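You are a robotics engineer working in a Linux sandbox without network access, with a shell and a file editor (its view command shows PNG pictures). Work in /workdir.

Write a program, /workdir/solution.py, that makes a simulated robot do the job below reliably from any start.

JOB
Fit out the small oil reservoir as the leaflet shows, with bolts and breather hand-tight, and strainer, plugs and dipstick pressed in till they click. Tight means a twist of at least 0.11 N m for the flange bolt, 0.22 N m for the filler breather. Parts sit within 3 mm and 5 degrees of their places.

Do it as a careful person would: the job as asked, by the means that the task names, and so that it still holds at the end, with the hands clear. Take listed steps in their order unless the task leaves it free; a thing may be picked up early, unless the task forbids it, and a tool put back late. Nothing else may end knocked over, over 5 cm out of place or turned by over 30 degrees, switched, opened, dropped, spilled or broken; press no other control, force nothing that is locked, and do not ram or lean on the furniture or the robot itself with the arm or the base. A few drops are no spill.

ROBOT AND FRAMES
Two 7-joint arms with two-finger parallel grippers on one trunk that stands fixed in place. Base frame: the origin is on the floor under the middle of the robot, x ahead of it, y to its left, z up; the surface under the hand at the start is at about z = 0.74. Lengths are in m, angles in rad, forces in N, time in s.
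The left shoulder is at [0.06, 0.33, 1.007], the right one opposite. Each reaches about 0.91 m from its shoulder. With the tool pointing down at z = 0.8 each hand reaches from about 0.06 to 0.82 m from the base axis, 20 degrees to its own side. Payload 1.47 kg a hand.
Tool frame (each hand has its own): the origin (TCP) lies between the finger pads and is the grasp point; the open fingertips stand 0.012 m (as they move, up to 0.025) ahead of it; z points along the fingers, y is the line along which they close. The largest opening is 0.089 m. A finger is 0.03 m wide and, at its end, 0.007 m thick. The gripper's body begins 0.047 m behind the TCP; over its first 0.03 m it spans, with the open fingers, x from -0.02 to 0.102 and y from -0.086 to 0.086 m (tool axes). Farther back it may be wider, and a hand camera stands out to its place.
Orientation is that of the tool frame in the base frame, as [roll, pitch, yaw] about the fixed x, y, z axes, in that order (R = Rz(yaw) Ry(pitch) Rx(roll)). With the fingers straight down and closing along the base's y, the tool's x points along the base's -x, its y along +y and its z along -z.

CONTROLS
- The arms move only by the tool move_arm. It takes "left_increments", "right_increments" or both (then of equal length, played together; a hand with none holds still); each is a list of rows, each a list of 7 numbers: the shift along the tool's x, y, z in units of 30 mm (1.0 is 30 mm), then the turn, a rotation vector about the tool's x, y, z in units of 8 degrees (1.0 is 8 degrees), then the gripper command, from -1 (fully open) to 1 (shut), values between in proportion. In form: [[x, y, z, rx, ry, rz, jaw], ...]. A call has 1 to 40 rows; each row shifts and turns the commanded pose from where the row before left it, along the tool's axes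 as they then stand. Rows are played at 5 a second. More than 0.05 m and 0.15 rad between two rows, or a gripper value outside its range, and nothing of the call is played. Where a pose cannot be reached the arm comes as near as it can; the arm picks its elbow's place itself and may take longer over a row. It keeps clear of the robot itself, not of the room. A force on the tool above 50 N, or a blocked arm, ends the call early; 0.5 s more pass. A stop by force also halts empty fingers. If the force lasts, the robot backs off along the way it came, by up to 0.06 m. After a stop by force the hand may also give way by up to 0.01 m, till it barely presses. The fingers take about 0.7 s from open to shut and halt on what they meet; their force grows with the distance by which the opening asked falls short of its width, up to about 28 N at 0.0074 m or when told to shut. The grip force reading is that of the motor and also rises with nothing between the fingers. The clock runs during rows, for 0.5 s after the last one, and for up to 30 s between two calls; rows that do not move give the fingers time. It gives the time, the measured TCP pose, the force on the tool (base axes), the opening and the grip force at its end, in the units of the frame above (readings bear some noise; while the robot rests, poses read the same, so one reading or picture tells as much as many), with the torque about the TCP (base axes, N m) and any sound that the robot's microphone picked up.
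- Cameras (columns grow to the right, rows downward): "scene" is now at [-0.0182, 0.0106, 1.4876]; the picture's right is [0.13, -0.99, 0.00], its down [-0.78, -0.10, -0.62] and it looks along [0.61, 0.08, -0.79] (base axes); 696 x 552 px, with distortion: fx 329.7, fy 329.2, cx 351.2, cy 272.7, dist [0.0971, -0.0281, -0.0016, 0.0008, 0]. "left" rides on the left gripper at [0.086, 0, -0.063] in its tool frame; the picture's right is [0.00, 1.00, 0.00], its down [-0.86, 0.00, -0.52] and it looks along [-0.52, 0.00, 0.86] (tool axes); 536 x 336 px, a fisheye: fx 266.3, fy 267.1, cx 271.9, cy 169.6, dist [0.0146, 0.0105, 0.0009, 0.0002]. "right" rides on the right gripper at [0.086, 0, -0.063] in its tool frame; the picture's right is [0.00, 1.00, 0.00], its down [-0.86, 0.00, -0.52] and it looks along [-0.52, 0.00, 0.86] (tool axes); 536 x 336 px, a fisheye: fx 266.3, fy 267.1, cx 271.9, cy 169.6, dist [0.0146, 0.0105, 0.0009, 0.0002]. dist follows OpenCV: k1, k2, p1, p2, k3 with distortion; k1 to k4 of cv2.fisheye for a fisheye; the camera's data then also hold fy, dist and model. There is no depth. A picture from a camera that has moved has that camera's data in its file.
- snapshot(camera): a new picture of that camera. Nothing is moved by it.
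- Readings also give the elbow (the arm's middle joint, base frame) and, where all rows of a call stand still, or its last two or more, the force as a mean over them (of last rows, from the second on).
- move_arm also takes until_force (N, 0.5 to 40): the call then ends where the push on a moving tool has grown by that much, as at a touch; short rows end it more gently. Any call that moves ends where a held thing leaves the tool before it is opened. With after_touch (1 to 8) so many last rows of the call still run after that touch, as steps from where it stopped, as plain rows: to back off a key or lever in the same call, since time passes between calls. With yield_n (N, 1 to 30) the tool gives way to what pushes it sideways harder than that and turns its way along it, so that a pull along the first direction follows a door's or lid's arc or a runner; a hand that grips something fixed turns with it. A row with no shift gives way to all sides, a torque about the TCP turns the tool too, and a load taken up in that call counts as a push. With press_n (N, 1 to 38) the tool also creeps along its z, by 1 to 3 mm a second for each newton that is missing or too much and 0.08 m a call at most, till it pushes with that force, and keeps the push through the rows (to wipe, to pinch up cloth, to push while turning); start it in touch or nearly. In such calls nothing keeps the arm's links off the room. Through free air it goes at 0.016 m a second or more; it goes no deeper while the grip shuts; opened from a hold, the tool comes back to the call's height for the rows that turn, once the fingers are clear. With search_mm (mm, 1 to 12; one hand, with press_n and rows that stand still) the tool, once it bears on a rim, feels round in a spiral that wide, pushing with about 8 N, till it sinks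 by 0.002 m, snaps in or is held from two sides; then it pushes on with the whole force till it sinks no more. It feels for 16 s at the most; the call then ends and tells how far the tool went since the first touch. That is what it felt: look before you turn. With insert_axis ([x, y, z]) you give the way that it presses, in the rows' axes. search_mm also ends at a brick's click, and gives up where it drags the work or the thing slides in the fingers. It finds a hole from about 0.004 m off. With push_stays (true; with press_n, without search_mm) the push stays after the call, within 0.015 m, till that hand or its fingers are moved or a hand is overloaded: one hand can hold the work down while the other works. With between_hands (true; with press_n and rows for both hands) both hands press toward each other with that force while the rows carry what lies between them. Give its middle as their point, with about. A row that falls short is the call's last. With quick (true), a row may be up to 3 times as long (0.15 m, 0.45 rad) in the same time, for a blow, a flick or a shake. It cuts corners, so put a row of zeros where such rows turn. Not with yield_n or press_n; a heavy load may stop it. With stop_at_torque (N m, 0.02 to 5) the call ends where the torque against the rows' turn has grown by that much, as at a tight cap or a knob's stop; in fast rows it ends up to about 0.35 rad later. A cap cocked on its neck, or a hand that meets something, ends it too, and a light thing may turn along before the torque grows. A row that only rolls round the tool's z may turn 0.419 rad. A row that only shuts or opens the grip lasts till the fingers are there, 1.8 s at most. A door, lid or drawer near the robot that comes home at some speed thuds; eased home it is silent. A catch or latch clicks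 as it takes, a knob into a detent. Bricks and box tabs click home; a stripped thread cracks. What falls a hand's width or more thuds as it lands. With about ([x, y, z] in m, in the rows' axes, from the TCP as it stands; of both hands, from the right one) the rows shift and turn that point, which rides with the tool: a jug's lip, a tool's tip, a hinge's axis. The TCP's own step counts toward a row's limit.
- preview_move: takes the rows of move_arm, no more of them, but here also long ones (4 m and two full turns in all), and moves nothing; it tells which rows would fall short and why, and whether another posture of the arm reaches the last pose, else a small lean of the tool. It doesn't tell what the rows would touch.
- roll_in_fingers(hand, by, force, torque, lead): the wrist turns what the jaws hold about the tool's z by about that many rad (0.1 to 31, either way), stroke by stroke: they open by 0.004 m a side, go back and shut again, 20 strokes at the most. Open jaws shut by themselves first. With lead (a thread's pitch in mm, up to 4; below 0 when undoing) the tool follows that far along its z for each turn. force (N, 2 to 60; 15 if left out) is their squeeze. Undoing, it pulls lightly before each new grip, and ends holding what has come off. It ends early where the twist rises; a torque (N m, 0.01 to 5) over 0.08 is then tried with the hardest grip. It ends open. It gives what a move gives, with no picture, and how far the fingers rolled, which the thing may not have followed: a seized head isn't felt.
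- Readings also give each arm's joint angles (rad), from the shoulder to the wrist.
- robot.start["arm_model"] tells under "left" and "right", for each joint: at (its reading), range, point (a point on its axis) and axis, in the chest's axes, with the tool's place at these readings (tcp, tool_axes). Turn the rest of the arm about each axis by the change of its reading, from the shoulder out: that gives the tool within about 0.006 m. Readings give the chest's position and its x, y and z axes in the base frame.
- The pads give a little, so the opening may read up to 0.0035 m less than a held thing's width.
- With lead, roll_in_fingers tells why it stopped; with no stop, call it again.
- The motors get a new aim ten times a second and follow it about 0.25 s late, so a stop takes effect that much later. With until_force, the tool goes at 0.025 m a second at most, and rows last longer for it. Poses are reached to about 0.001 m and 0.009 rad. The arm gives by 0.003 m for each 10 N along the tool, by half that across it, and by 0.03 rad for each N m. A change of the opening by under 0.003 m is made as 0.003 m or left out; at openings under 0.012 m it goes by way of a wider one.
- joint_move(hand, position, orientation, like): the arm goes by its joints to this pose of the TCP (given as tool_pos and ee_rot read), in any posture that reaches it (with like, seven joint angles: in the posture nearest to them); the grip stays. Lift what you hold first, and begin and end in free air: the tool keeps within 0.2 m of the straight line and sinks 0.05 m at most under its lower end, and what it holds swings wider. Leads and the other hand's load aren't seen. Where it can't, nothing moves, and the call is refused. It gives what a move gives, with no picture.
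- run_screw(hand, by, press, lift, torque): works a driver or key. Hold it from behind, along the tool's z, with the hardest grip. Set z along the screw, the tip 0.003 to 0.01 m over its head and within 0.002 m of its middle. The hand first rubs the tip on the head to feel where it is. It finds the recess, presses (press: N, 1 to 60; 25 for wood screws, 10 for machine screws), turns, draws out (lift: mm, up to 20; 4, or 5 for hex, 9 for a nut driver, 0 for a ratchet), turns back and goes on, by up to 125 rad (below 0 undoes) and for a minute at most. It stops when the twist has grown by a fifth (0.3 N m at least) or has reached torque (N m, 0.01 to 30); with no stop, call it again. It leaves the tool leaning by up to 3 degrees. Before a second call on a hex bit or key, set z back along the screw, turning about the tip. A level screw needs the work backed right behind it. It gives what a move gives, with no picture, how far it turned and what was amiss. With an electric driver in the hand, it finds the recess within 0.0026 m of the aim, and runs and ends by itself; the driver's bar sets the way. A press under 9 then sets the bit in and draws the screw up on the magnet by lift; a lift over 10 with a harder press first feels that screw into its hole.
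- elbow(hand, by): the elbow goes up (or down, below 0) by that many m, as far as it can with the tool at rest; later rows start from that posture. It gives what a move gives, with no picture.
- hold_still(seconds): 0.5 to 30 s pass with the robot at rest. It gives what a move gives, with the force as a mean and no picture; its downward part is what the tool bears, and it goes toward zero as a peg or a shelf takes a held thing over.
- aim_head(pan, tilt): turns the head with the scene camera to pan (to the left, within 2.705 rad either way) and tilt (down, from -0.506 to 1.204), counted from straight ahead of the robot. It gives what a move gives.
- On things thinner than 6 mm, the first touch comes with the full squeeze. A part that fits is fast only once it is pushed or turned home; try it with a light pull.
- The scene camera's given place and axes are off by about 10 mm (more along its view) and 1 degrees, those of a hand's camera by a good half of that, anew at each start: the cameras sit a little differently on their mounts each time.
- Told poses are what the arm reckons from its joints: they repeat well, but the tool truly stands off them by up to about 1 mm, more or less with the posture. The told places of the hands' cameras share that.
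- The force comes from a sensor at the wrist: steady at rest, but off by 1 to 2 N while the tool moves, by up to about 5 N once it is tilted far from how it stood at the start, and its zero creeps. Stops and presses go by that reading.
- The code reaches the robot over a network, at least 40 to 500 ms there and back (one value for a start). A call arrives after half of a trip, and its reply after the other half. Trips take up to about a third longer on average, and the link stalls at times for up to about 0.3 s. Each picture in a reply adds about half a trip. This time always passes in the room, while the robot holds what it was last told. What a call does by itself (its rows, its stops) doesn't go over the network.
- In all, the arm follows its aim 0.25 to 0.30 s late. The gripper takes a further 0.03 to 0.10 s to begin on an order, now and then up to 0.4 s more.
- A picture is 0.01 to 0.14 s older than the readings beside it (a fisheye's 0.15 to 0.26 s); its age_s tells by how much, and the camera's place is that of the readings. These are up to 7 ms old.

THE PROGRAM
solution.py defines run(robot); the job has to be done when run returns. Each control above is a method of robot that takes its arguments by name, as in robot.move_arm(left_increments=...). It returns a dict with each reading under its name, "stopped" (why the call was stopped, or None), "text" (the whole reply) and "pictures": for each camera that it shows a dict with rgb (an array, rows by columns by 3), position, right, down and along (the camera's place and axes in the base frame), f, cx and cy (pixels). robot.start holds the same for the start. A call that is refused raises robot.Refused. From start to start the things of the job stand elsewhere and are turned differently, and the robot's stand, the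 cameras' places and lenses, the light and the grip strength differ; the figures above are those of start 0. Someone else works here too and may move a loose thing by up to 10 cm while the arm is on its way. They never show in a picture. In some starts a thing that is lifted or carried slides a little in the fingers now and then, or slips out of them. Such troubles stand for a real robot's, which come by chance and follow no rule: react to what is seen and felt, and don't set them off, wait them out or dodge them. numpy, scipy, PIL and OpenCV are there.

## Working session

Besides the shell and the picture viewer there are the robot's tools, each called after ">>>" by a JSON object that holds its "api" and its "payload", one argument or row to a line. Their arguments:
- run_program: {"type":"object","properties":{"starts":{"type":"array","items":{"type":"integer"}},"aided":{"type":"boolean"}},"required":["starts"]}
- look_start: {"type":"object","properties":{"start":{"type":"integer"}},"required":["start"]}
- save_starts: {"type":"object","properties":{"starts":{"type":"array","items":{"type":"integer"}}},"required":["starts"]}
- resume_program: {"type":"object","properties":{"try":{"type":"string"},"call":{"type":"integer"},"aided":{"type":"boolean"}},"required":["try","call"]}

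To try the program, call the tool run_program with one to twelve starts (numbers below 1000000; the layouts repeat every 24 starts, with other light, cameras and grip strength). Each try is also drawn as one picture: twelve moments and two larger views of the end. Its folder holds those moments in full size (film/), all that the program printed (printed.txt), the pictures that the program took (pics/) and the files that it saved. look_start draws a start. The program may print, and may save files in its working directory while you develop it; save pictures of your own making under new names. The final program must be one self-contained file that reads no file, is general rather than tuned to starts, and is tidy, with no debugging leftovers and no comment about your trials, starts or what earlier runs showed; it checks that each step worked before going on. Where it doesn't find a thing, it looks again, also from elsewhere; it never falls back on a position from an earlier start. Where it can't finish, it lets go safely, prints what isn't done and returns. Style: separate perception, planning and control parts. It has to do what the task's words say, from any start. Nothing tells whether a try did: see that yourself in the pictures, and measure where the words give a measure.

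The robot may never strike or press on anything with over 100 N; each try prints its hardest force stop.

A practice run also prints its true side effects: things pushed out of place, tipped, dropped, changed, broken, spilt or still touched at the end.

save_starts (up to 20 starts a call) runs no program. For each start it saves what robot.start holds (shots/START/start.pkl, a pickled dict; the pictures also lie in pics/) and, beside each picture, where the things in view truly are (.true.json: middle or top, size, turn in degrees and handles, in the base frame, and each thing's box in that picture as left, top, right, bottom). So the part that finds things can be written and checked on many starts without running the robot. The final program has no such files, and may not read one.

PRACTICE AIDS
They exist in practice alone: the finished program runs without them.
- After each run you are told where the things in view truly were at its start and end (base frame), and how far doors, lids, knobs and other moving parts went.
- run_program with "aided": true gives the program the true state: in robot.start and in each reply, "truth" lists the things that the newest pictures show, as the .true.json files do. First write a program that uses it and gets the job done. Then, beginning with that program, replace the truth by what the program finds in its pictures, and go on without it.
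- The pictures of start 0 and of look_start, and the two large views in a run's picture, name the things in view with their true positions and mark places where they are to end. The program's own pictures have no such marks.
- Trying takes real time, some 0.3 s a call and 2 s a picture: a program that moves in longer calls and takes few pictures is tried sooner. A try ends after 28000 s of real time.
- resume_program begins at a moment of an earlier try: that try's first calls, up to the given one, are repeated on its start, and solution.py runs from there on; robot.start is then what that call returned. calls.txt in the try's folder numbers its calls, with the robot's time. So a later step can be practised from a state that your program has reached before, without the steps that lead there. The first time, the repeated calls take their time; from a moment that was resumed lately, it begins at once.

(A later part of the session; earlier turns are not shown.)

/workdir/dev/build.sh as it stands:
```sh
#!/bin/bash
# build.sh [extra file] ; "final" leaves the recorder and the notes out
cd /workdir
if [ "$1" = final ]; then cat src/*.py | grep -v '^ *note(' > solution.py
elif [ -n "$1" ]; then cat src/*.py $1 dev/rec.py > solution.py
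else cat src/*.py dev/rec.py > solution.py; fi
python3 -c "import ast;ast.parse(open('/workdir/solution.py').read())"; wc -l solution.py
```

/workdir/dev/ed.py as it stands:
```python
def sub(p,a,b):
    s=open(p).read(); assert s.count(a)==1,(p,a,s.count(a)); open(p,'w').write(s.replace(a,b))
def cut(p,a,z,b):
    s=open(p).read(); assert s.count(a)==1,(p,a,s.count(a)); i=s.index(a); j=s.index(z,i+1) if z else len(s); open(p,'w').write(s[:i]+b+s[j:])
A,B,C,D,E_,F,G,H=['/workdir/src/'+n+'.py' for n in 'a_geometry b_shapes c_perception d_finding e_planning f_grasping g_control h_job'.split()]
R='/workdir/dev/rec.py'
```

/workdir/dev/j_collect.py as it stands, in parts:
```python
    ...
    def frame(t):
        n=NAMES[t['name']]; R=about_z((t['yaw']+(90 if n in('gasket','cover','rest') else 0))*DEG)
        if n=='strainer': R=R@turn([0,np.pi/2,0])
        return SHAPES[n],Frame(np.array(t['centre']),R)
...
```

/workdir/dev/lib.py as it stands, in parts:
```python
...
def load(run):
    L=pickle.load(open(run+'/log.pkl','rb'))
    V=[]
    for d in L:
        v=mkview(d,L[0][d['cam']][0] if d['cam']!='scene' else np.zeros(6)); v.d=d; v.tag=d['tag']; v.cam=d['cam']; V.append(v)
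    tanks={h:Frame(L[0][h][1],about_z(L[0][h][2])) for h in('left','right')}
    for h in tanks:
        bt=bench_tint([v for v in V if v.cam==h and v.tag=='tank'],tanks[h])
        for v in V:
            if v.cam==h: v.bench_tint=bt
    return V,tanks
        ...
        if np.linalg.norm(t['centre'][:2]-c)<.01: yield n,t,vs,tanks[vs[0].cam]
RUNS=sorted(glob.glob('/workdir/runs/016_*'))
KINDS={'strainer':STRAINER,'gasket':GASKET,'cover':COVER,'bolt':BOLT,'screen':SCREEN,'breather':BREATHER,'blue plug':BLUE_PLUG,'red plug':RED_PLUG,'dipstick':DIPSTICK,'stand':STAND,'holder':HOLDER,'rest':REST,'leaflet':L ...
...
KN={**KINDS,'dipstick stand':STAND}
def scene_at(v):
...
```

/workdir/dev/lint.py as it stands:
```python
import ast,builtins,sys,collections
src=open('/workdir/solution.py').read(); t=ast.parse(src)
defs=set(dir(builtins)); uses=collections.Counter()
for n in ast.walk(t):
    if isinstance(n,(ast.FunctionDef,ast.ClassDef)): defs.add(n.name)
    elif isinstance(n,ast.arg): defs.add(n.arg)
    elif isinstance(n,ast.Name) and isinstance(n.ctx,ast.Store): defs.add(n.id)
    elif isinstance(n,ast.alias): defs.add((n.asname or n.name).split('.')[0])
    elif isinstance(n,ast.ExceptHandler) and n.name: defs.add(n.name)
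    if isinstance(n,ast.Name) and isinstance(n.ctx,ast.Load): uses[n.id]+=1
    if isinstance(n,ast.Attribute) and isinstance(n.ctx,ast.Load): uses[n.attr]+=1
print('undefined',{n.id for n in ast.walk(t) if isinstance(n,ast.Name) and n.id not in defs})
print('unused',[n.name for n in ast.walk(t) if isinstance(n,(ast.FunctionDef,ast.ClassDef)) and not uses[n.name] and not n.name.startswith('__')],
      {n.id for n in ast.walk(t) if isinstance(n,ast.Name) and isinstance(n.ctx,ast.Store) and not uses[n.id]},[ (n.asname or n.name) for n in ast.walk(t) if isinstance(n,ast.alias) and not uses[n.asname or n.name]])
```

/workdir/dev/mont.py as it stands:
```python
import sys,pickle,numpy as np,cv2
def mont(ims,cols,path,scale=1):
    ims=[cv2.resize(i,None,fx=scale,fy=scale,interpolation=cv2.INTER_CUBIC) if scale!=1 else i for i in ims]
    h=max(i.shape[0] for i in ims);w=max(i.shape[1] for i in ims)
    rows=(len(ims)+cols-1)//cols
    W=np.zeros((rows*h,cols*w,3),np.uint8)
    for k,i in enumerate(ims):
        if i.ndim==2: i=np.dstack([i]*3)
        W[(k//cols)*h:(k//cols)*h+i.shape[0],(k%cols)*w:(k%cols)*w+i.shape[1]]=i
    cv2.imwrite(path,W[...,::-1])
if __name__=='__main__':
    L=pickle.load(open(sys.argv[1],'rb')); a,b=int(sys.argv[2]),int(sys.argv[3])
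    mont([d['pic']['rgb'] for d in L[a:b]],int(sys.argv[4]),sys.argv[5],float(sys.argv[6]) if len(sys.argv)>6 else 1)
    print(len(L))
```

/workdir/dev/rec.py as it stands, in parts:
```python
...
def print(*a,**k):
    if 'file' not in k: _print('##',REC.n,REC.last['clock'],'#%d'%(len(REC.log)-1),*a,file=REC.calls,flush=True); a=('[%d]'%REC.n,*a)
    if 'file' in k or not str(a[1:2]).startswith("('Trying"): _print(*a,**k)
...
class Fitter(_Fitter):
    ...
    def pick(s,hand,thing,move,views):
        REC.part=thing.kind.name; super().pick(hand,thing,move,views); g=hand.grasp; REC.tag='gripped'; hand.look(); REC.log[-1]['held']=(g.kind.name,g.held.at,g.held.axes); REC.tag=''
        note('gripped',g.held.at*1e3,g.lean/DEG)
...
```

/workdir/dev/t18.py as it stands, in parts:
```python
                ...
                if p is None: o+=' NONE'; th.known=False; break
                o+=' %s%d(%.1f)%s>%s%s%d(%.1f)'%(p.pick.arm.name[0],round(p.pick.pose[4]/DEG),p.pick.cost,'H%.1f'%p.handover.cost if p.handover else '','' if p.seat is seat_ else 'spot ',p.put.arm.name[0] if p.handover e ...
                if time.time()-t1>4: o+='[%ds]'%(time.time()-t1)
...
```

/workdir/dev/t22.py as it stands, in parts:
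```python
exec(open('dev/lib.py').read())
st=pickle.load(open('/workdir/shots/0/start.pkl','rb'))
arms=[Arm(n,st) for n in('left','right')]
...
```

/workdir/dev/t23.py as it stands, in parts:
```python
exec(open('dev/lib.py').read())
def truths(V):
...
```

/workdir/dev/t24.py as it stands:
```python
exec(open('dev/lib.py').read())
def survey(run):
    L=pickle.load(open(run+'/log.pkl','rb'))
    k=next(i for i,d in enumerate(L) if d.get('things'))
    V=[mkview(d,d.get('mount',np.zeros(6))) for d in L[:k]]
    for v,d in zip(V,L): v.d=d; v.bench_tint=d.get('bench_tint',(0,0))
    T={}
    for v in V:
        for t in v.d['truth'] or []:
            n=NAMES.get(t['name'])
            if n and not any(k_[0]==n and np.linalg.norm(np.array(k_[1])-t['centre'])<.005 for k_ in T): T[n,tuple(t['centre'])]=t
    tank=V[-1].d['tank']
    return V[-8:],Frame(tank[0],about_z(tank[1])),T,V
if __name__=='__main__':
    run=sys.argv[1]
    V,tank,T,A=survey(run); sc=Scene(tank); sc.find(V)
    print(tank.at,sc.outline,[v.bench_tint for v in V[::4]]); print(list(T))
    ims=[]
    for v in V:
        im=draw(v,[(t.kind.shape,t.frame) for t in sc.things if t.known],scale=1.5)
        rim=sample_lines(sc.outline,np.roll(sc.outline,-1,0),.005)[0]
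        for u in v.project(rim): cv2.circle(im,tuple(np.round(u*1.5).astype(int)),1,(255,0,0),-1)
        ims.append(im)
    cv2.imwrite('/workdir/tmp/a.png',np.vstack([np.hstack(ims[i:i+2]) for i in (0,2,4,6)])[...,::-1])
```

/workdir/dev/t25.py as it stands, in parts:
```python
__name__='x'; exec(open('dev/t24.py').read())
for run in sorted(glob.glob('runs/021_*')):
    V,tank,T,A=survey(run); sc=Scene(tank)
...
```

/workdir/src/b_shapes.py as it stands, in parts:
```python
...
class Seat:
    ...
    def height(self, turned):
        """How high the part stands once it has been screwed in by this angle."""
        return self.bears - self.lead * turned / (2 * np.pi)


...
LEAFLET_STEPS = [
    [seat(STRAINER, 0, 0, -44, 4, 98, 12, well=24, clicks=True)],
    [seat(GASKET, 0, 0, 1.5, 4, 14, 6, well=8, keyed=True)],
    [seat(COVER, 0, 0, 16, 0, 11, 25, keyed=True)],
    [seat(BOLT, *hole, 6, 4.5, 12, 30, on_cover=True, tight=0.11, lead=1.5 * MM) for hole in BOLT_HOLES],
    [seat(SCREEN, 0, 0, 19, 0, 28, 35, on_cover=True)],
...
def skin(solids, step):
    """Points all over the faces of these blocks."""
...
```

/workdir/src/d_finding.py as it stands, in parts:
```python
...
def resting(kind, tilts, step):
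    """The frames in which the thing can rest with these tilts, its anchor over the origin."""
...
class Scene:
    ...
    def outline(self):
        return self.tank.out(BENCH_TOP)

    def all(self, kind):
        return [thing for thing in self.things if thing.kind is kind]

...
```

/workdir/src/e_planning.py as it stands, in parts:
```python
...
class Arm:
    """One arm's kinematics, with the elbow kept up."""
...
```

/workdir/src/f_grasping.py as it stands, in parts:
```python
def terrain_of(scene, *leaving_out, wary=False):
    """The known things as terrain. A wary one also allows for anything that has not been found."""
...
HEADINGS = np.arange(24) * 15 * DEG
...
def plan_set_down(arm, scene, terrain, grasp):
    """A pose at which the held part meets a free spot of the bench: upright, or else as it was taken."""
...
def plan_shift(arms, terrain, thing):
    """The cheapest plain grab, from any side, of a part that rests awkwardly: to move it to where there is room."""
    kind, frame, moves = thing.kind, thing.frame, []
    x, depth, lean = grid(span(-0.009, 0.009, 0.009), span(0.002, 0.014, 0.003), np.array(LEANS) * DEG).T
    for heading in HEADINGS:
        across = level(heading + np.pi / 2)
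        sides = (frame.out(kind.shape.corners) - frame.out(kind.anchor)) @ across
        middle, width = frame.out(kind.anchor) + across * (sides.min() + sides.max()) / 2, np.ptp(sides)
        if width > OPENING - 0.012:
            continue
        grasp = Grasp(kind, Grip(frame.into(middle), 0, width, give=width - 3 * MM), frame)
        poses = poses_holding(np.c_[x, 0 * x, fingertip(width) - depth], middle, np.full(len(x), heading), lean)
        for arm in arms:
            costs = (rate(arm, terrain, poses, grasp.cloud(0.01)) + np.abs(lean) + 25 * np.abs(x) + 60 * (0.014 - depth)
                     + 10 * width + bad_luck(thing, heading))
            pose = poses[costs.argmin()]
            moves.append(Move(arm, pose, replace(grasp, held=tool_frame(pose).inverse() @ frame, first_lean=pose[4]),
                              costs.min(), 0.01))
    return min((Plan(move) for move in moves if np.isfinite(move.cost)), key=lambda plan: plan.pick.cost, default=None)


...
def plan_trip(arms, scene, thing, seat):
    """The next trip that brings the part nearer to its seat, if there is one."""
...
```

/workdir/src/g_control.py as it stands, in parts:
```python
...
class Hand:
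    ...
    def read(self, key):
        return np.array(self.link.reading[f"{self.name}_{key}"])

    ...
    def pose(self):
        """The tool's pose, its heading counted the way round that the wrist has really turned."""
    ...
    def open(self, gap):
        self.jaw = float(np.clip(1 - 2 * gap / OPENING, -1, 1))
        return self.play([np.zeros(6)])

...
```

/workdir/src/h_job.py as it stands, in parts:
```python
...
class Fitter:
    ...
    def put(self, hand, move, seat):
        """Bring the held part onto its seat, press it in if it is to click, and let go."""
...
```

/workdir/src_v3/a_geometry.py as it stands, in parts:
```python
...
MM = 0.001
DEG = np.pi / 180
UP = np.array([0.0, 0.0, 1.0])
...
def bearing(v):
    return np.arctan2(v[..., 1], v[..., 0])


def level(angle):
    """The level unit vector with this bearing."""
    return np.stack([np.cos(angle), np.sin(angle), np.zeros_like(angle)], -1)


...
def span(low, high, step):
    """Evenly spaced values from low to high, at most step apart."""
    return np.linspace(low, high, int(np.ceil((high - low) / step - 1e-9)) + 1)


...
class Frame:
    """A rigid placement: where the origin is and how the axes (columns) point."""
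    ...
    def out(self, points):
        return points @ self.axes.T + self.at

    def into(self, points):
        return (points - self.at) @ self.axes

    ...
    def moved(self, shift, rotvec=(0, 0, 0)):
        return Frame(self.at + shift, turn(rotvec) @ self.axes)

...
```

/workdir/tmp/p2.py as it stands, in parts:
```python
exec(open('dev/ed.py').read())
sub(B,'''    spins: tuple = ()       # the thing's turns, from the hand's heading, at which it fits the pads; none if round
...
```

```bash
cd /workdir; cat > dev/t34.py <<'EOF'
# planning coverage for toppled or moved parts
exec(open('dev/lib.py').read())
cv2.setNumThreads(1)
st=pickle.load(open('/workdir/shots/0/start.pkl','rb')); arms=[Arm(n,st) for n in('left','right')]
name=sys.argv[1]; kind=KN[name]; rng=np.random.default_rng(int(sys.argv[2])); N=int(sys.argv[3])
runs=sorted(glob.glob('runs/021_*'))+sorted(glob.glob('runs/016_*'))[:0]
S=[]
for r in runs:
    L=pickle.load(open(r+'/log.pkl','rb')); d=next((d for d in L if d.get('things')),None)
    if d: 
        d={k:d[k] for k in('tank','things')}; S.append((r[-3:],d))
class V: pass
for n in range(N):
    r,d=S[rng.integers(len(S))]; v=V(); v.d=d; sc=scene_at(v)
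    for stp in LEAFLET_STEPS:
        if any(s.kind is kind for s in stp): seats=[s for s in stp if s.kind is kind]; break
        for s in stp:
            t=[t for t in sc.all(s.kind) if not t.seat][0]; t.frame=sc.tank@Frame(s.home); t.seat=s; t.known=True
    T=[t for t in sc.all(kind) if t.known]
    if not T: continue
    th=T[rng.integers(len(T))]; ter=terrain_of(sc,th)
    for _ in range(200):
        tilt=kind.tilts[1] if len(kind.tilts)>1 and rng.random()<.75 else 0
        F=resting(replace(kind,lift=0),[tilt],7*DEG); f=F[rng.integers(len(F))]
        f=f.moved(np.r_[th.frame.at[:2]+level(rng.uniform(0,7))[:2]*rng.uniform(.01,.1),sc.z])
        P=f.out(skin(kind.shape.solids,.004))
        if (ter.height(P,0)<sc.z+.002).all() and cv2.pointPolygonTest(np.float32(sc.outline[:,:2]),f.at[:2],True)>.02: break
    else: continue
    th.frame=f; seat_=seats[rng.integers(len(seats))]; t0=time.time()
    p=plan_trip(arms,sc,th,seat_)
    o='NONE' if p is None else '%s%d(%.1f) %s%s'%(p.pick.arm.name[0],round(p.pick.pose[4]/DEG),p.pick.cost,'H%.1f '%p.handover.cost if p.handover else '','SHIFT' if p.put is None else ('seat' if p.seat is seat_ else 'spot')+' %d(%.1f)'%(round(p.put.pose[4]/DEG),p.put.cost))
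    if p and p.seat is not seat_:
        g=p.put.grasp if p.put else p.pick.grasp
        if plan_set_down(p.put.arm if p.put else p.pick.arm,sc,ter,g) is None: o+=' NO SETDOWN'
    print(r,np.round(sc.tank.into(f.at)[:2]*1e3),np.round(f.at[:2],2),'tilt %d az %d'%(f.tilt/DEG,bearing(f.axis)/DEG),'%.0fs'%(time.time()-t0),o,flush=True)
EOF
export OMP_NUM_THREADS=1; (timeout 560 python3 dev/t34.py bolt 1 40 > tmp/c1.txt 2>&1 &) ; for k in "blue plug" screen dipstick breather strainer gasket; do echo $k; timeout 90 python3 dev/t34.py "$k" 2 5; done 2>&1; cat tmp/c1.txt
```

```text
blue plug
130 [-214.  -80.] [ 0.41 -0.04] tilt 97 az 89 1s l0(0.8) H0.9 seat 0(0.3)
124 [ -23. -178.] [ 0.6  -0.19] tilt 97 az 69 3s r-5(1.2) H0.8 seat 15(1.4)
127 [-211. -373.] [ 0.41 -0.33] tilt 0 az 0 2s r0(0.3) seat 0(0.0)
130 [-226.  -89.] [ 0.39 -0.05] tilt 97 az -27 1s l0(0.8) H0.8 seat 0(0.3)
125 [-141. -162.] [ 0.48 -0.22] tilt 97 az 34 4s l0(2.7) H0.9 seat 0(0.3)
screen
130 [ 169. -190.] [ 0.79 -0.15] tilt 79 az 89 5s r15(1.2) SHIFT
124 [-153.  -92.] [ 0.47 -0.1 ] tilt 79 az -145 4s l60(2.1) seat -19(1.9)
126 [ 204. -256.] [ 0.78 -0.06] tilt 79 az 96 5s r20(1.3) SHIFT
128 [ 158. -210.] [ 0.73 -0.22] tilt 0 az 0 10s r-20(1.4) seat -20(1.9)
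120 [-229. -110.] [ 0.39 -0.02] tilt 0 az 0 5s l0(0.7) seat 0(0.3)
dipstick
130 [ -85. -175.] [ 0.54 -0.14] tilt 87 az 13 1s NONE
122 [  35. -210.] [ 0.5  -0.22] tilt 87 az 34 0s NONE
125 [   0. -312.] [ 0.62 -0.37] tilt 87 az 173 0s r0(1.4) H0.7 seat 0(0.0)
130 [ 124. -181.] [ 0.74 -0.14] tilt 87 az -152 1s r25(2.3) spot -62(1.1)
125 [  29. -197.] [ 0.65 -0.26] tilt 0 az 0 8s r5(0.1) seat 5(0.3)
breather
130 [ 152. -373.] [ 0.77 -0.33] tilt 89 az 89 1s r0(0.8) H0.8 seat 0(0.6)
124 [ 218. -240.] [ 0.84 -0.25] tilt 89 az -145 1s r60(1.9) seat -30(0.6)
126 [ 213. -149.] [0.79 0.04] tilt 89 az 96 3s l60(2.5) seat -30(0.6)
125 [ -42. -413.] [ 0.58 -0.47] tilt 89 az -20 1s r0(0.4) H0.7 seat 5(0.9)
strainer
130 [ -4. 441.] [0.62 0.48] tilt 89 az 89 1s l0(0.2) H0.7 seat 5(0.5)
124 [ 72. 446.] [0.69 0.44] tilt 89 az -145 1s l0(0.2) H0.8 seat 0(0.3)
126 [-180.  235.] [0.39 0.42] tilt 89 az 96 2s l0(0.3) H0.7 seat 10(1.5)
128 [  68. -355.] [ 0.64 -0.37] tilt 89 az 152 1s r0(0.2) H0.8 seat 0(0.3)
131 [ 80. 430.] [0.75 0.42] tilt 89 az -13 1s l0(0.2) H0.7 seat 5(0.8)
gasket
130 [ 20. 254.] [0.64 0.29] tilt 0 az 0 4s l0(2.3) seat 0(0.3)
126 [  1. 298.] [0.57 0.49] tilt 0 az 0 6s l0(2.3) seat 0(0.3)
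121 [ 46. 259.] [0.61 0.2 ] tilt 0 az 0 3s l0(2.2) seat 0(0.4)
120 [ 11. 352.] [0.63 0.44] tilt 0 az 0 4s l0(2.3) seat 0(0.3)
125 [-151.  -35.] [ 0.47 -0.09] tilt 0 az 0 2s l-5(0.9) seat -5(0.5)
130 [-185.  -61.] [ 0.43 -0.02] tilt 0 az 0 0s l0(0.4) seat 0(0.3)
130 [ -15. -435.] [ 0.61 -0.4 ] tilt 101 az -69 0s r0(0.9) H0.9 seat 0(0.7)
121 [  33. -197.] [ 0.6  -0.26] tilt 0 az 0 2s r-5(1.0) seat -5(0.4)
131 [-220. -185.] [ 0.45 -0.2 ] tilt 101 az -13 4s l0(0.9) H0.8 seat 10(1.2)
121 [  93. -198.] [ 0.66 -0.26] tilt 101 az -13 1s r0(2.4) SHIFT
129 [163.  23.] [0.68 0.16] tilt 0 az 0 4s l0(0.4) seat 0(0.3)
125 [  21. -185.] [ 0.64 -0.24] tilt 101 az 20 1s r-20(3.1) SHIFT
123 [-118. -470.] [ 0.51 -0.48] tilt 101 az -62 1s r0(0.9) H0.9 seat 0(0.8)
121 [140. -81.] [ 0.71 -0.14] tilt 101 az -69 2s r0(1.1) SHIFT
129 [188. -24.] [0.71 0.12] tilt 101 az 62 0s l0(1.0) H0.9 seat 0(0.7)
130 [-102.  -51.] [ 0.52 -0.01] tilt 101 az 166 1s l-20(3.1) SHIFT
128 [-176. -529.] [ 0.39 -0.54] tilt 101 az -62 0s r0(0.9) H0.9 seat 0(0.7)
129 [-214. -454.] [ 0.31 -0.31] tilt 101 az -13 0s l0(0.9) H0.9 seat 0(0.7)
125 [-181. -138.] [ 0.44 -0.2 ] tilt 101 az -152 0s l0(1.0) H0.9 seat 0(0.7)
129 [180.  47.] [0.7  0.19] tilt 101 az -48 0s l0(0.9) H0.9 seat 0(0.7)
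125 [-179. -441.] [ 0.44 -0.5 ] tilt 101 az -90 0s r0(1.0) H0.9 seat 0(0.7)
126 [ -81. -482.] [ 0.5  -0.29] tilt 101 az -138 0s r0(0.9) H0.9 seat 0(0.7)
124 [-147.  -68.] [ 0.47 -0.08] tilt 101 az 6 2s l-5(2.2) SHIFT
130 [ -17. -389.] [ 0.6  -0.35] tilt 101 az -69 2s r0(1.0) H0.9 seat 0(0.7)
123 [  -7. -504.] [ 0.62 -0.51] tilt 101 az 20 0s r0(0.9) H0.9 seat 0(0.7)
121 [-159.  121.] [0.41 0.06] tilt 101 az 131 0s r-5(1.0) H0.9 seat 0(0.7)
127 [-217.   99.] [0.4  0.14] tilt 101 az -62 1s l0(0.9) H0.8 seat 5(1.0)
124 [-196. -392.] [ 0.42 -0.4 ] tilt 101 az 34 2s r0(1.0) H0.8 seat 10(1.3)
123 [  94. -529.] [ 0.72 -0.54] tilt 0 az 0 6s r0(0.4) seat 0(0.3)
129 [-198. -440.] [ 0.32 -0.3 ] tilt 0 az 0 0s l0(0.4) seat 0(0.3)
120 [236. 105.] [0.86 0.19] tilt 0 az 0 13s l30(2.7) seat 30(0.8)
130 [ -66. -480.] [ 0.56 -0.44] tilt 101 az 138 0s r0(0.9) H0.9 seat 0(0.7)
124 [-223. -138.] [ 0.4  -0.15] tilt 0 az 0 1s l0(0.4) seat 0(0.4)
127 [-193. -374.] [ 0.43 -0.34] tilt 101 az -110 2s r0(0.8) SHIFT
131 [ -22. -202.] [ 0.65 -0.21] tilt 0 az 0 3s r0(2.0) seat 0(0.3)
127 [-169. -152.] [ 0.45 -0.11] tilt 101 az 131 3s r10(1.1) H0.8 seat 0(0.7)
125 [-167.  -90.] [ 0.45 -0.15] tilt 101 az -13 3s l0(1.2) H0.9 seat 0(0.7)
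122 [-185. -346.] [ 0.28 -0.36] tilt 101 az -34 1s r-5(2.6) SHIFT
123 [-154. -165.] [ 0.47 -0.18] tilt 101 az -20 0s l0(0.9) H0.9 seat 0(0.7)
125 [ -51. -194.] [ 0.57 -0.25] tilt 0 az 0 5s r0(2.4) seat 0(0.3)
124 [-188. -211.] [ 0.43 -0.22] tilt 0 az 0 1s r0(0.4) seat 0(0.3)
120 [ 147. -126.] [ 0.77 -0.04] tilt 101 az 62 4s r60(3.7) SHIFT
131 [ -16. -162.] [ 0.65 -0.17] tilt 101 az 152 5s NONE
128 [ -55. -569.] [ 0.51 -0.58] tilt 101 az 117 0s r0(0.9) H0.9 seat 0(0.7)
```

```bash
cd /workdir; cat > tmp/p3.py <<'EOF'
exec(open('dev/ed.py').read())
sub(F,'''    for heading in HEADINGS:
        across = level(heading + np.pi / 2)
        sides = (frame.out(kind.shape.corners) - frame.out(kind.anchor)) @ across
''','''    points = np.vstack([kind.shape.corners, np.outer(span(-kind.half_height, kind.half_height, 4 * MM), UP)])
    points = (points - kind.anchor) @ frame.axes.T
    for heading in HEADINGS:
        across = level(heading + np.pi / 2)
        sides = points[np.abs(points @ level(heading)) < (0.025 if kind.low_grips else np.inf)] @ across
''')
EOF
python3 tmp/p3.py; export OMP_NUM_THREADS=1; timeout 100 python3 dev/t34.py dipstick 2 5; timeout 200 python3 dev/t28.py 0 runs/021_start120 runs/021_start123; dev/build.sh; python3 dev/lint.py
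```

```text
130 [ -85. -175.] [ 0.54 -0.14] tilt 87 az 13 2s NONE
122 [  35. -210.] [ 0.5  -0.22] tilt 87 az 34 1s r-20(2.6) SHIFT
125 [   0. -312.] [ 0.62 -0.37] tilt 87 az 173 0s r0(1.4) H0.7 seat 0(0.0)
130 [ 124. -181.] [ 0.74 -0.14] tilt 87 az -152 1s r25(2.3) spot -62(1.1)
125 [  29. -197.] [ 0.65 -0.26] tilt 0 az 0 8s r5(0.1) seat 5(0.3)
120 40s []
123 40s []
2293 solution.py
undefined set()
unused [] {'_'} []
```

>>> {"api": "run_program", "payload": {
  "starts": [132,133,134,135,136,137,138,139,140,141,142,143],
  "aided": true
}}

```text
start 132: the program ran to its end; ended at 2000 s after 1015 calls; force stops 0; side effects: none; picture: runs/025_start132/film.png
truly, at the start (base frame, m): cork gasket middle [0.567, 0.316, 0.755], turned -86.0 degrees; cover plate middle [0.394, 0.188, 0.753], turned 88.0 degrees; filler screen middle [0.362, -0.165, 0.758], turned -162.0 degrees; suction strainer middle [0.597, 0.463, 0.761], turned -133.0 degrees; flange bolt middle [0.561, -0.292, 0.752], turned -73.0 degrees; flange bolt middle [0.514, -0.431, 0.752], turned 53.0 degrees; flange bolt middle [0.58, -0.22, 0.752], turned 79.0 degrees; filler breather middle [0.556, -0.358, 0.763], turned 74.0 degrees; red port plug middle [0.661, -0.156, 0.752], turned -126.0 degrees; blue port plug middle [0.399, -0.011, 0.752], turned -58.0 degrees; dipstick middle [0.583, -0.128, 0.808], turned -58.0 degrees; bolt holder middle [0.45, -0.255, 0.751], turned -90.0 degrees; dipstick stand middle [0.583, -0.128, 0.79], turned -58.0 degrees
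truly, at the end (base frame, m): cork gasket middle [0.57, 0.04, 0.877], turned -90.0 degrees; cover plate middle [0.57, 0.04, 0.892], turned 90.0 degrees; filler screen middle [0.362, -0.165, 0.758], turned -162.0 degrees; suction strainer middle [0.57, 0.04, 0.832], turned 30.0 degrees; flange bolt middle [0.519, -0.007, 0.882], turned -94.0 degrees; flange bolt middle [0.519, 0.087, 0.882], turned 87.0 degrees; flange bolt middle [0.621, -0.007, 0.882], turned 51.0 degrees; filler breather middle [0.556, -0.358, 0.763], turned 74.0 degrees; red port plug middle [0.661, -0.156, 0.752], turned -126.0 degrees; blue port plug middle [0.399, -0.011, 0.752], turned -58.0 degrees; dipstick middle [0.583, -0.128, 0.808], turned -58.0 degrees; dipstick stand middle [0.583, -0.128, 0.79], turned -58.0 degrees; bolt holder middle [0.45, -0.255, 0.751], turned -90.0 degrees; gasket rest middle [0.567, 0.316, 0.747], turned -86.0 degrees
[1015] CUT OFF
[1015] cpu 236 pictures 201

start 133: the program ran to its end; ended at 1366 s after 634 calls; force stops 0; side effects: none; picture: runs/025_start133/film.png
truly, at the start (base frame, m): cork gasket middle [0.687, 0.276, 0.755], turned -104.0 degrees; cover plate middle [0.461, 0.165, 0.753], turned -109.0 degrees; filler screen middle [0.791, -0.372, 0.758], turned -11.0 degrees; suction strainer middle [0.53, 0.333, 0.761], turned -117.0 degrees; flange bolt middle [0.571, -0.461, 0.752], turned 160.0 degrees; flange bolt middle [0.494, -0.121, 0.752], turned 152.0 degrees; flange bolt middle [0.402, -0.368, 0.752], turned 164.0 degrees; flange bolt middle [0.614, -0.182, 0.752], turned 28.0 degrees; filler breather middle [0.824, -0.286, 0.763], turned -120.0 degrees; red port plug middle [0.411, -0.204, 0.752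], turned 107.0 degrees; blue port plug middle [0.457, -0.174, 0.752], turned -23.0 degrees; dipstick middle [0.682, -0.258, 0.808], turned -89.0 degrees; bolt holder middle [0.5, -0.305, 0.751], turned -90.0 degrees; dipstick stand middle [0.682, -0.258, 0.79], turned -89.0 degrees; gasket rest middle [0.687, 0.276, 0.747], turned -104.0 degrees
truly, at the end (base frame, m): cork gasket middle [0.62, -0.01, 0.877], turned 90.0 degrees; cover plate middle [0.62, -0.01, 0.892], turned -90.0 degrees; filler screen middle [0.62, -0.011, 0.895], turned 18.0 degrees; flange bolt middle [0.569, 0.037, 0.882], turned -144.0 degrees; flange bolt middle [0.671, -0.057, 0.882], turned 115.0 degrees; flange bolt middle [0.569, -0.057, 0.882], turned -142.0 degrees; flange bolt middle [0.671, 0.037, 0.882], turned -80.0 degrees; filler breather middle [0.62, -0.01, 0.916], turned -98.0 degrees; red port plug middle [0.576, -0.114, 0.886], turned 122.0 degrees; blue port plug middle [0.664, -0.114, 0.886], turned -84.0 degrees; dipstick middle [0.62, 0.094, 0.854], turned -59.0 degrees
[634] All parts are fitted.
[634] cpu 145 pictures 92

start 134: the program ran to its end; ended at 1604 s after 688 calls; force stops 0; side effects: none; picture: runs/025_start134/film.png
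truly, at the start (base frame, m): cork gasket middle [0.553, 0.234, 0.755], turned -94.0 degrees; cover plate middle [0.337, 0.291, 0.753], turned 36.0 degrees; filler screen middle [0.555, -0.302, 0.758], turned -75.0 degrees; suction strainer middle [0.373, 0.484, 0.761], turned -115.0 degrees; flange bolt middle [0.336, -0.079, 0.752], turned 102.0 degrees; flange bolt middle [0.349, -0.468, 0.752], turned 117.0 degrees; flange bolt middle [0.333, -0.156, 0.752], turned 104.0 degrees; filler breather middle [0.558, -0.375, 0.763], turned -61.0 degrees; red port plug middle [0.556, -0.243, 0.752], turned 165.0 degrees; blue port plug middle [0.288, -0.066, 0.752], turned -131.0 degrees; dipstick middle [0.487, -0.225, 0.808], turned -92.0 degrees; dipstick stand middle [0.487, -0.225, 0.79], turned -92.0 degrees; bolt holder middle [0.35, -0.305, 0.751], turned -90.0 degrees; gasket rest middle [0.553, 0.234, 0.747], turned -94.0 degrees
truly, at the end (base frame, m): cork gasket middle [0.47, -0.01, 0.877], turned -90.0 degrees; cover plate middle [0.47, -0.01, 0.892], turned 90.0 degrees; flange bolt middle [0.419, 0.037, 0.882], turned -86.0 degrees; flange bolt middle [0.521, 0.037, 0.882], turned 37.0 degrees; flange bolt middle [0.419, -0.057, 0.882], turned 157.0 degrees; flange bolt middle [0.521, -0.057, 0.882], turned 61.0 degrees; filler breather middle [0.47, -0.01, 0.916], turned -20.0 degrees; red port plug middle [0.426, -0.114, 0.886], turned 165.0 degrees; blue port plug middle [0.514, -0.114, 0.886], turned -116.0 degrees; dipstick middle [0.47, 0.094, 0.854], turned -60.0 degrees; bolt holder middle [0.35, -0.305, 0.751], turned -90.0 degrees
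[688] All parts are fitted.
[688] cpu 139 pictures 101

start 135: the program ran to its end; ended at 1430 s after 640 calls; force stops 0; side effects: none; picture: runs/025_start135/film.png
truly, at the start (base frame, m): cork gasket middle [0.665, 0.134, 0.755], turned -117.0 degrees; cover plate middle [0.408, 0.188, 0.753], turned -162.0 degrees; filler screen middle [0.598, -0.473, 0.758], turned -82.0 degrees; suction strainer middle [0.566, 0.317, 0.761], turned -96.0 degrees; flange bolt middle [0.355, -0.499, 0.752], turned -98.0 degrees; flange bolt middle [0.585, -0.415, 0.752], turned -94.0 degrees; flange bolt middle [0.36, -0.326, 0.752], turned -151.0 degrees; flange bolt middle [0.542, -0.357, 0.752], turned -94.0 degrees; filler breather middle [0.771, -0.314, 0.763], turned 121.0 degrees; blue port plug middle [0.495, -0.554, 0.752], turned -99.0 degrees; dipstick middle [0.664, -0.317, 0.808], turned -101.0 degrees; bolt holder middle [0.45, -0.405, 0.751], turned -90.0 degrees
truly, at the end (base frame, m): cork gasket middle [0.57, -0.11, 0.877], turned 90.0 degrees; cover plate middle [0.57, -0.11, 0.892], turned 90.0 degrees; flange bolt middle [0.621, -0.063, 0.882], turned -35.0 degrees; flange bolt middle [0.519, -0.063, 0.882], turned -37.0 degrees; flange bolt middle [0.519, -0.157, 0.882], turned -169.0 degrees; flange bolt middle [0.621, -0.157, 0.882], turned -127.0 degrees; filler breather middle [0.57, -0.11, 0.916], turned 143.0 degrees; red port plug middle [0.526, -0.214, 0.886], turned -172.0 degrees; blue port plug middle [0.614, -0.214, 0.886], turned 30.0 degrees; dipstick middle [0.57, -0.006, 0.854], turned -72.0 degrees; bolt holder middle [0.45, -0.405, 0.751], turned -90.0 degrees
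[640] All parts are fitted.
[640] cpu 158 pictures 97

start 136: the program ran to its end; ended at 1620 s after 730 calls; force stops 0; side effects: none; picture: runs/025_start136/film.png
truly, at the start (base frame, m): cork gasket middle [0.579, 0.27, 0.755], turned -81.0 degrees; cover plate middle [0.599, 0.507, 0.753], turned 160.0 degrees; filler screen middle [0.741, -0.269, 0.758], turned 116.0 degrees; suction strainer middle [0.487, 0.105, 0.761], turned 174.0 degrees; flange bolt middle [0.471, 0.036, 0.752], turned 64.0 degrees; flange bolt middle [0.746, -0.112, 0.752], turned 128.0 degrees; flange bolt middle [0.426, -0.081, 0.752], turned 82.0 degrees; flange bolt middle [0.681, -0.361, 0.752], turned 134.0 degrees; filler breather middle [0.852, -0.269, 0.763], turned -162.0 degrees; red port plug middle [0.485, -0.112, 0.752], turned -126.0 degrees; blue port plug middle [0.483, -0.398, 0.752], turned 112.0 degrees; dipstick middle [0.682, -0.173, 0.808], turned -101.0 degrees; gasket rest middle [0.579, 0.27, 0.747], turned -81.0 degrees
truly, at the end (base frame, m): cork gasket middle [0.62, 0.04, 0.877], turned 90.0 degrees; cover plate middle [0.62, 0.04, 0.892], turned 90.0 degrees; flange bolt middle [0.569, 0.087, 0.882], turned -68.0 degrees; flange bolt middle [0.671, -0.007, 0.882], turned 123.0 degrees; flange bolt middle [0.671, 0.087, 0.882], turned 24.0 degrees; flange bolt middle [0.569, -0.007, 0.882], turned 157.0 degrees; filler breather middle [0.62, 0.04, 0.916], turned -156.0 degrees; red port plug middle [0.576, -0.064, 0.886], turned -81.0 degrees; blue port plug middle [0.664, -0.064, 0.886], turned 154.0 degrees; dipstick middle [0.62, 0.144, 0.854], turned -76.0 degrees
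[730] All parts are fitted.
[730] cpu 197 pictures 119

start 137: the program ran to its end; ended at 1598 s after 756 calls; force stops 0; side effects: none; picture: runs/025_start137/film.png
truly, at the start (base frame, m): cork gasket middle [0.715, 0.21, 0.755], turned -90.0 degrees; cover plate middle [0.542, 0.186, 0.753], turned -66.0 degrees; filler screen middle [0.471, -0.232, 0.758], turned -79.0 degrees; suction strainer middle [0.647, 0.334, 0.761], turned 112.0 degrees; flange bolt middle [0.716, -0.527, 0.752], turned 180.0 degrees; flange bolt middle [0.634, -0.403, 0.752], turned 111.0 degrees; flange bolt middle [0.51, -0.484, 0.752], turned 166.0 degrees; flange bolt middle [0.548, -0.008, 0.752], turned 48.0 degrees; filler breather middle [0.921, -0.19, 0.763], turned 121.0 degrees; red port plug middle [0.659, -0.48, 0.752], turned -179.0 degrees; blue port plug middle [0.783, -0.334, 0.752], turned -137.0 degrees; dipstick middle [0.641, -0.207, 0.808], turned -120.0 degrees
truly, at the end (base frame, m): cork gasket middle [0.67, -0.06, 0.877], turned -90.0 degrees; cover plate middle [0.67, -0.06, 0.892], turned -90.0 degrees; flange bolt middle [0.721, -0.107, 0.882], turned -170.0 degrees; flange bolt middle [0.619, -0.013, 0.882], turned 145.0 degrees; flange bolt middle [0.619, -0.107, 0.882], turned -99.0 degrees; flange bolt middle [0.721, -0.013, 0.882], turned 40.0 degrees; filler breather middle [0.67, -0.06, 0.916], turned 22.0 degrees; red port plug middle [0.626, -0.164, 0.886], turned -149.0 degrees; blue port plug middle [0.714, -0.164, 0.886], turned -122.0 degrees; dipstick middle [0.67, 0.044, 0.854], turned -180.0 degrees
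[756] All parts are fitted.
[756] cpu 212 pictures 102

start 138: the program ran to its end; ended at 1847 s after 843 calls; force stops 0; side effects: none; picture: runs/025_start138/film.png
truly, at the start (base frame, m): cork gasket middle [0.515, 0.295, 0.755], turned -103.0 degrees; cover plate middle [0.329, 0.209, 0.753], turned -84.0 degrees; filler screen middle [0.626, -0.363, 0.758], turned 24.0 degrees; suction strainer middle [0.463, 0.412, 0.761], turned 6.0 degrees; flange bolt middle [0.67, -0.15, 0.752], turned 59.0 degrees; flange bolt middle [0.359, -0.475, 0.752], turned 128.0 degrees; flange bolt middle [0.738, -0.065, 0.752], turned -113.0 degrees; flange bolt middle [0.429, -0.162, 0.752], turned 131.0 degrees; filler breather middle [0.72, -0.238, 0.763], turned -79.0 degrees; red port plug middle [0.573, -0.344, 0.752], turned -91.0 degrees; blue port plug middle [0.533, -0.453, 0.752], turned -1.0 degrees; dipstick middle [0.478, -0.248, 0.808], turned -81.0 degrees; gasket rest middle [0.515, 0.295, 0.747], turned -103.0 degrees; dipstick stand middle [0.478, -0.248, 0.79], turned -81.0 degrees; bolt holder middle [0.35, -0.305, 0.751], turned -90.0 degrees; leaflet middle [0.77, 0.274, 0.873], turned -84.0 degrees
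truly, at the end (base frame, m): cork gasket middle [0.47, -0.01, 0.877], turned 90.0 degrees; cover plate middle [0.47, -0.01, 0.892], turned -90.0 degrees; flange bolt middle [0.419, 0.037, 0.882], turned -4.0 degrees; flange bolt middle [0.419, -0.057, 0.882], turned 159.0 degrees; flange bolt middle [0.521, 0.037, 0.882], turned -68.0 degrees; flange bolt middle [0.521, -0.057, 0.882], turned -138.0 degrees; filler breather middle [0.47, -0.01, 0.916], turned -22.0 degrees; red port plug middle [0.426, -0.114, 0.886], turned -60.0 degrees; blue port plug middle [0.514, -0.114, 0.886], turned 44.0 degrees; dipstick middle [0.47, 0.094, 0.854], turned -53.0 degrees; bolt holder middle [0.35, -0.305, 0.751], turned -90.0 degrees
[843] All parts are fitted.
[843] cpu 159 pictures 144

start 139: the program ran to its end; ended at 1692 s after 774 calls; force stops 0; side effects: none; picture: runs/025_start139/film.png
truly, at the start (base frame, m): cork gasket middle [0.478, 0.266, 0.755], turned -105.0 degrees; cover plate middle [0.307, 0.093, 0.753], turned 5.0 degrees; filler screen middle [0.269, -0.058, 0.758], turned -125.0 degrees; suction strainer middle [0.312, 0.329, 0.761], turned 167.0 degrees; flange bolt middle [0.668, -0.089, 0.752], turned 64.0 degrees; flange bolt middle [0.539, -0.435, 0.752], turned 75.0 degrees; flange bolt middle [0.393, -0.464, 0.752], turned -136.0 degrees; flange bolt middle [0.575, -0.311, 0.752], turned 162.0 degrees; filler breather middle [0.248, -0.29, 0.763], turned -137.0 degrees; red port plug middle [0.35, -0.018, 0.752], turned 108.0 degrees; blue port plug middle [0.341, -0.08, 0.752], turned -64.0 degrees; dipstick middle [0.592, -0.252, 0.808], turned -87.0 degrees; gasket rest middle [0.478, 0.266, 0.747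], turned -105.0 degrees; bolt holder middle [0.35, -0.305, 0.751], turned -90.0 degrees; dipstick stand middle [0.592, -0.252, 0.79], turned -87.0 degrees; leaflet middle [0.788, 0.259, 0.873], turned -79.0 degrees
truly, at the end (base frame, m): cork gasket middle [0.47, -0.011, 0.877], turned 90.0 degrees; cover plate middle [0.47, -0.01, 0.892], turned -90.0 degrees; flange bolt middle [0.419, -0.057, 0.882], turned 81.0 degrees; flange bolt middle [0.521, 0.037, 0.882], turned -2.0 degrees; flange bolt middle [0.419, 0.037, 0.882], turned -91.0 degrees; flange bolt middle [0.521, -0.057, 0.882], turned 147.0 degrees; filler breather middle [0.47, -0.01, 0.916], turned -111.0 degrees; red port plug middle [0.426, -0.114, 0.886], turned -122.0 degrees; blue port plug middle [0.514, -0.114, 0.886], turned 27.0 degrees; dipstick middle [0.47, 0.094, 0.854], turned -42.0 degrees; bolt holder middle [0.35, -0.305, 0.751], turned -90.0 degrees
[774] All parts are fitted.
[774] cpu 142 pictures 117

start 140: the program ran to its end; ended at 1321 s after 639 calls; force stops 0; side effects: none; picture: runs/025_start140/film.png
truly, at the start (base frame, m): cork gasket middle [0.584, 0.261, 0.755], turned -92.0 degrees; cover plate middle [0.407, 0.301, 0.753], turned -87.0 degrees; suction strainer middle [0.429, 0.479, 0.761], turned -42.0 degrees; flange bolt middle [0.32, 0.155, 0.752], turned 35.0 degrees; flange bolt middle [0.353, 0.011, 0.752], turned 52.0 degrees; flange bolt middle [0.632, -0.284, 0.752], turned 77.0 degrees; flange bolt middle [0.613, -0.347, 0.752], turned 87.0 degrees; filler breather middle [0.414, -0.43, 0.763], turned -49.0 degrees; red port plug middle [0.486, -0.408, 0.752], turned -53.0 degrees; blue port plug middle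 [0.627, -0.096, 0.752], turned 140.0 degrees; dipstick middle [0.557, -0.191, 0.808], turned -71.0 degrees; bolt holder middle [0.4, -0.255, 0.751], turned -90.0 degrees; gasket rest middle [0.584, 0.261, 0.747], turned -92.0 degrees; dipstick stand middle [0.557, -0.191, 0.79], turned -71.0 degrees
truly, at the end (base frame, m): cork gasket middle [0.52, 0.04, 0.877], turned -90.0 degrees; cover plate middle [0.52, 0.04, 0.892], turned -90.0 degrees; filler screen middle [0.52, 0.039, 0.895], turned -115.0 degrees; flange bolt middle [0.571, 0.087, 0.882], turned 4.0 degrees; flange bolt middle [0.469, 0.087, 0.882], turned 97.0 degrees; flange bolt middle [0.571, -0.007, 0.882], turned 84.0 degrees; flange bolt middle [0.469, -0.007, 0.882], turned 105.0 degrees; filler breather middle [0.52, 0.04, 0.916], turned -16.0 degrees; red port plug middle [0.476, -0.064, 0.886], turned -8.0 degrees; blue port plug middle [0.564, -0.064, 0.886], turned -131.0 degrees; dipstick middle [0.52, 0.144, 0.854], turned 95.0 degrees
[639] All parts are fitted.
[639] cpu 124 pictures 95

start 141: the program ran to its end; ended at 1644 s after 738 calls; force stops 0; side effects: none; picture: runs/025_start141/film.png
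truly, at the start (base frame, m): cork gasket middle [0.661, 0.336, 0.755], turned -95.0 degrees; cover plate middle [0.495, 0.365, 0.753], turned 6.0 degrees; filler screen middle [0.436, -0.365, 0.758], turned -163.0 degrees; suction strainer middle [0.423, 0.123, 0.761], turned -97.0 degrees; flange bolt middle [0.634, -0.294, 0.752], turned -78.0 degrees; flange bolt middle [0.806, -0.418, 0.752], turned -140.0 degrees; flange bolt middle [0.475, -0.014, 0.752], turned 112.0 degrees; flange bolt middle [0.39, -0.121, 0.752], turned -67.0 degrees; filler breather middle [0.748, -0.199, 0.763], turned 112.0 degrees; red port plug middle [0.458, 0.044, 0.752], turned 85.0 degrees; blue port plug middle [0.408, -0.246, 0.752], turned -95.0 degrees; dipstick middle [0.654, -0.138, 0.808], turned -113.0 degrees; gasket rest middle [0.661, 0.336, 0.747], turned -95.0 degrees
truly, at the end (base frame, m): cork gasket middle [0.62, 0.04, 0.877], turned 90.0 degrees; cover plate middle [0.621, 0.04, 0.892], turned -90.0 degrees; flange bolt middle [0.671, -0.007, 0.882], turned 36.0 degrees; flange bolt middle [0.569, -0.007, 0.882], turned -116.0 degrees; flange bolt middle [0.569, 0.087, 0.882], turned -84.0 degrees; flange bolt middle [0.671, 0.087, 0.882], turned -6.0 degrees; filler breather middle [0.621, 0.04, 0.916], turned 144.0 degrees; red port plug middle [0.576, -0.064, 0.886], turned -5.0 degrees; blue port plug middle [0.664, -0.064, 0.886], turned -79.0 degrees; dipstick middle [0.62, 0.144, 0.854], turned -127.0 degrees
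[738] All parts are fitted.
[738] cpu 159 pictures 109

start 142: the program ran to its end; ended at 2002 s after 894 calls; force stops 8, the hardest at 84 N; side effects: none; picture: runs/025_start142/film.png
truly, at the start (base frame, m): cork gasket middle [0.502, 0.177, 0.755], turned -92.0 degrees; cover plate middle [0.312, 0.045, 0.753], turned 179.0 degrees; filler screen middle [0.579, -0.286, 0.758], turned -153.0 degrees; suction strainer middle [0.382, 0.284, 0.761], turned -2.0 degrees; flange bolt middle [0.368, -0.292, 0.752], turned -113.0 degrees; flange bolt middle [0.279, -0.574, 0.752], turned 80.0 degrees; flange bolt middle [0.443, -0.279, 0.752], turned 66.0 degrees; filler breather middle [0.297, -0.242, 0.763], turned -55.0 degrees; red port plug middle [0.266, -0.32, 0.752], turned 144.0 degrees; blue port plug middle [0.367, -0.533, 0.752], turned 113.0 degrees; dipstick middle [0.525, -0.376, 0.808], turned -60.0 degrees; gasket rest middle [0.502, 0.177, 0.747], turned -92.0 degrees; bolt holder middle [0.387, -0.426, 0.751], turned -67.0 degrees; dipstick stand middle [0.525, -0.376, 0.79], turned -60.0 degrees
truly, at the end (base frame, m): cork gasket middle [0.47, -0.11, 0.877], turned -90.0 degrees; cover plate middle [0.47, -0.11, 0.892], turned 90.0 degrees; filler screen middle [0.579, -0.286, 0.758], turned -153.0 degrees; flange bolt middle [0.419, -0.063, 0.882], turned -35.0 degrees; flange bolt middle [0.419, -0.157, 0.882], turned 157.0 degrees; flange bolt middle [0.603, -0.176, 0.752], turned -170.0 degrees; filler breather middle [0.297, -0.242, 0.763], turned -55.0 degrees; red port plug middle [0.266, -0.32, 0.752], turned 144.0 degrees; blue port plug middle [0.367, -0.533, 0.752], turned 113.0 degrees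; dipstick middle [0.525, -0.376, 0.808], turned -60.0 degrees; leaflet middle [0.736, 0.137, 0.873], turned -85.0 degrees; gasket rest middle [0.502, 0.177, 0.747], turned -92.0 degrees
[894] CUT OFF
[894] cpu 226 pictures 177

start 143: the program ran to its end; ended at 1905 s after 905 calls; force stops 0; side effects: none; picture: runs/025_start143/film.png
truly, at the start (base frame, m): cork gasket middle [0.706, 0.26, 0.755], turned -68.0 degrees; cover plate middle [0.514, 0.083, 0.753], turned -7.0 degrees; filler screen middle [0.463, -0.338, 0.758], turned -111.0 degrees; suction strainer middle [0.557, 0.238, 0.761], turned 12.0 degrees; flange bolt middle [0.753, -0.212, 0.764], turned -105.0 degrees; flange bolt middle [0.472, -0.407, 0.752], turned 66.0 degrees; flange bolt middle [0.453, -0.255, 0.752], turned 2.0 degrees; flange bolt middle [0.637, -0.358, 0.752], turned -68.0 degrees; filler breather middle [0.516, -0.155, 0.763], turned 102.0 degrees; red port plug middle [0.59, -0.459, 0.752], turned -35.0 degrees; blue port plug middle [0.726, -0.442, 0.752], turned -178.0 degrees; dipstick middle [0.71, -0.295, 0.808], turned -63.0 degrees
truly, at the end (base frame, m): cork gasket middle [0.67, -0.06, 0.877], turned -90.0 degrees; cover plate middle [0.67, -0.06, 0.892], turned -90.0 degrees; filler screen middle [0.67, -0.059, 0.895], turned -81.0 degrees; flange bolt middle [0.619, -0.013, 0.882], turned 88.0 degrees; flange bolt middle [0.721, -0.107, 0.882], turned 50.0 degrees; flange bolt middle [0.721, -0.013, 0.882], turned 28.0 degrees; flange bolt middle [0.619, -0.107, 0.882], turned -49.0 degrees; filler breather middle [0.67, -0.06, 0.916], turned 70.0 degrees; red port plug middle [0.626, -0.164, 0.886], turned 70.0 degrees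; blue port plug middle [0.714, -0.164, 0.886], turned -148.0 degrees; dipstick middle [0.67, 0.044, 0.854], turned -28.0 degrees
[905] All parts are fitted.
[905] cpu 188 pictures 131
```

```bash
cd /workdir; for s in 132 133 134 135 136 137 138 139 140 141 142 143; do echo "== $s"; grep -E "^##.*(Trying|Giving)" runs/025_start$s/trace.txt | cut -c1-170 | head -12; done
```

```text
== 132
## 427 851.9 #58 Trying again: no way to take the bolt was found.
## 450 908.2 #63 Trying again: no way to take the bolt was found.
## 473 965.2 #68 Trying again: no way to take the bolt was found.
## 586 1155.6 #97 Trying again: no way to take the bolt was found.
## 608 1210.8 #102 Trying again: no way to take the bolt was found.
## 631 1268.2 #107 Trying again: no way to take the bolt was found.
## 744 1459.8 #136 Trying again: no way to take the bolt was found.
## 767 1515.9 #141 Trying again: no way to take the bolt was found.
## 790 1573.0 #146 Trying again: no way to take the bolt was found.
## 902 1759.5 #175 Trying again: no way to take the bolt was found.
## 925 1814.6 #180 Trying again: no way to take the bolt was found.
## 948 1871.1 #185 Trying again: no way to take the bolt was found.
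== 133
== 134
## 491 1146.5 #66 Trying again: the fingers did not shut on the screen as they should.
== 135
== 136
## 97 247.7 #20 Trying again: the right arm did not get there: it fell short.
## 117 287.9 #24 Trying again: the strainer has slipped out of the fingers.
## 203 483.7 #41 Trying again: the fingers did not shut on the cover as they should.
## 258 591.1 #54 Trying again: the bolt has slipped out of the fingers.
== 137
## 596 1249.0 #73 Trying again: the right arm did not get there: it fell short.
== 138
## 313 728.1 #51 Trying again: the bolt is not where it was.
## 421 965.4 #71 Trying again: the bolt is not where it was.
## 530 1172.0 #98 Trying again: no bolt is in sight.
== 139
## 91 227.9 #20 Trying again: the left arm did not get there: it fell short.
## 356 787.9 #56 Trying again: the fingers did not shut on the bolt as they should.
## 448 991.6 #68 Trying again: the bolt is not where it was.
## 737 1620.8 #110 Trying again: the dipstick has slipped out of the fingers.
== 140
== 141
## 91 232.0 #20 Trying again: the left arm did not get there: it fell short.
## 691 1533.7 #98 Trying again: the dipstick has slipped out of the fingers.
== 142
## 95 250.1 #20 Trying again: the left arm did not get there: it fell short.
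## 353 832.6 #57 Trying again: the right arm did not get there: stopped in row 5 (right hand): the force on the tool passed its limit at 74 N (the readings are from after
## 365 854.0 #59 Trying again: the bolt is not where it was.
## 390 920.5 #64 Trying again: the right arm did not get there: stopped in row 5 (right hand): the force on the tool passed its limit at 79 N (the readings are from after
## 406 957.3 #67 Trying again: something has moved round the bolt.
## 421 994.2 #69 Trying again: the right arm did not get there: stopped in row 5 (right hand): the force on the tool passed its limit at 59 N (the readings are from after
## 433 1014.9 #71 Trying again: the bolt is not where it was.
## 552 1253.5 #100 Trying again: the right arm did not get there: stopped in row 5 (right hand): the force on the tool passed its limit at 60 N (the readings are from aft
## 564 1274.2 #102 Trying again: the bolt is not where it was.
## 589 1341.2 #107 Trying again: the right arm did not get there: stopped in row 5 (right hand): the force on the tool passed its limit at 60 N (the readings are from aft
## 601 1363.8 #109 Trying again: the bolt is not where it was.
## 722 1625.3 #138 Trying again: the right arm did not get there: stopped in row 5 (right hand): the force on the tool passed its limit at 60 N (the readings are from aft
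== 143
## 214 497.4 #45 Trying again: the right arm did not get there: it fell short.
## 478 1031.2 #80 Trying again: no way to take the bolt was found.
```

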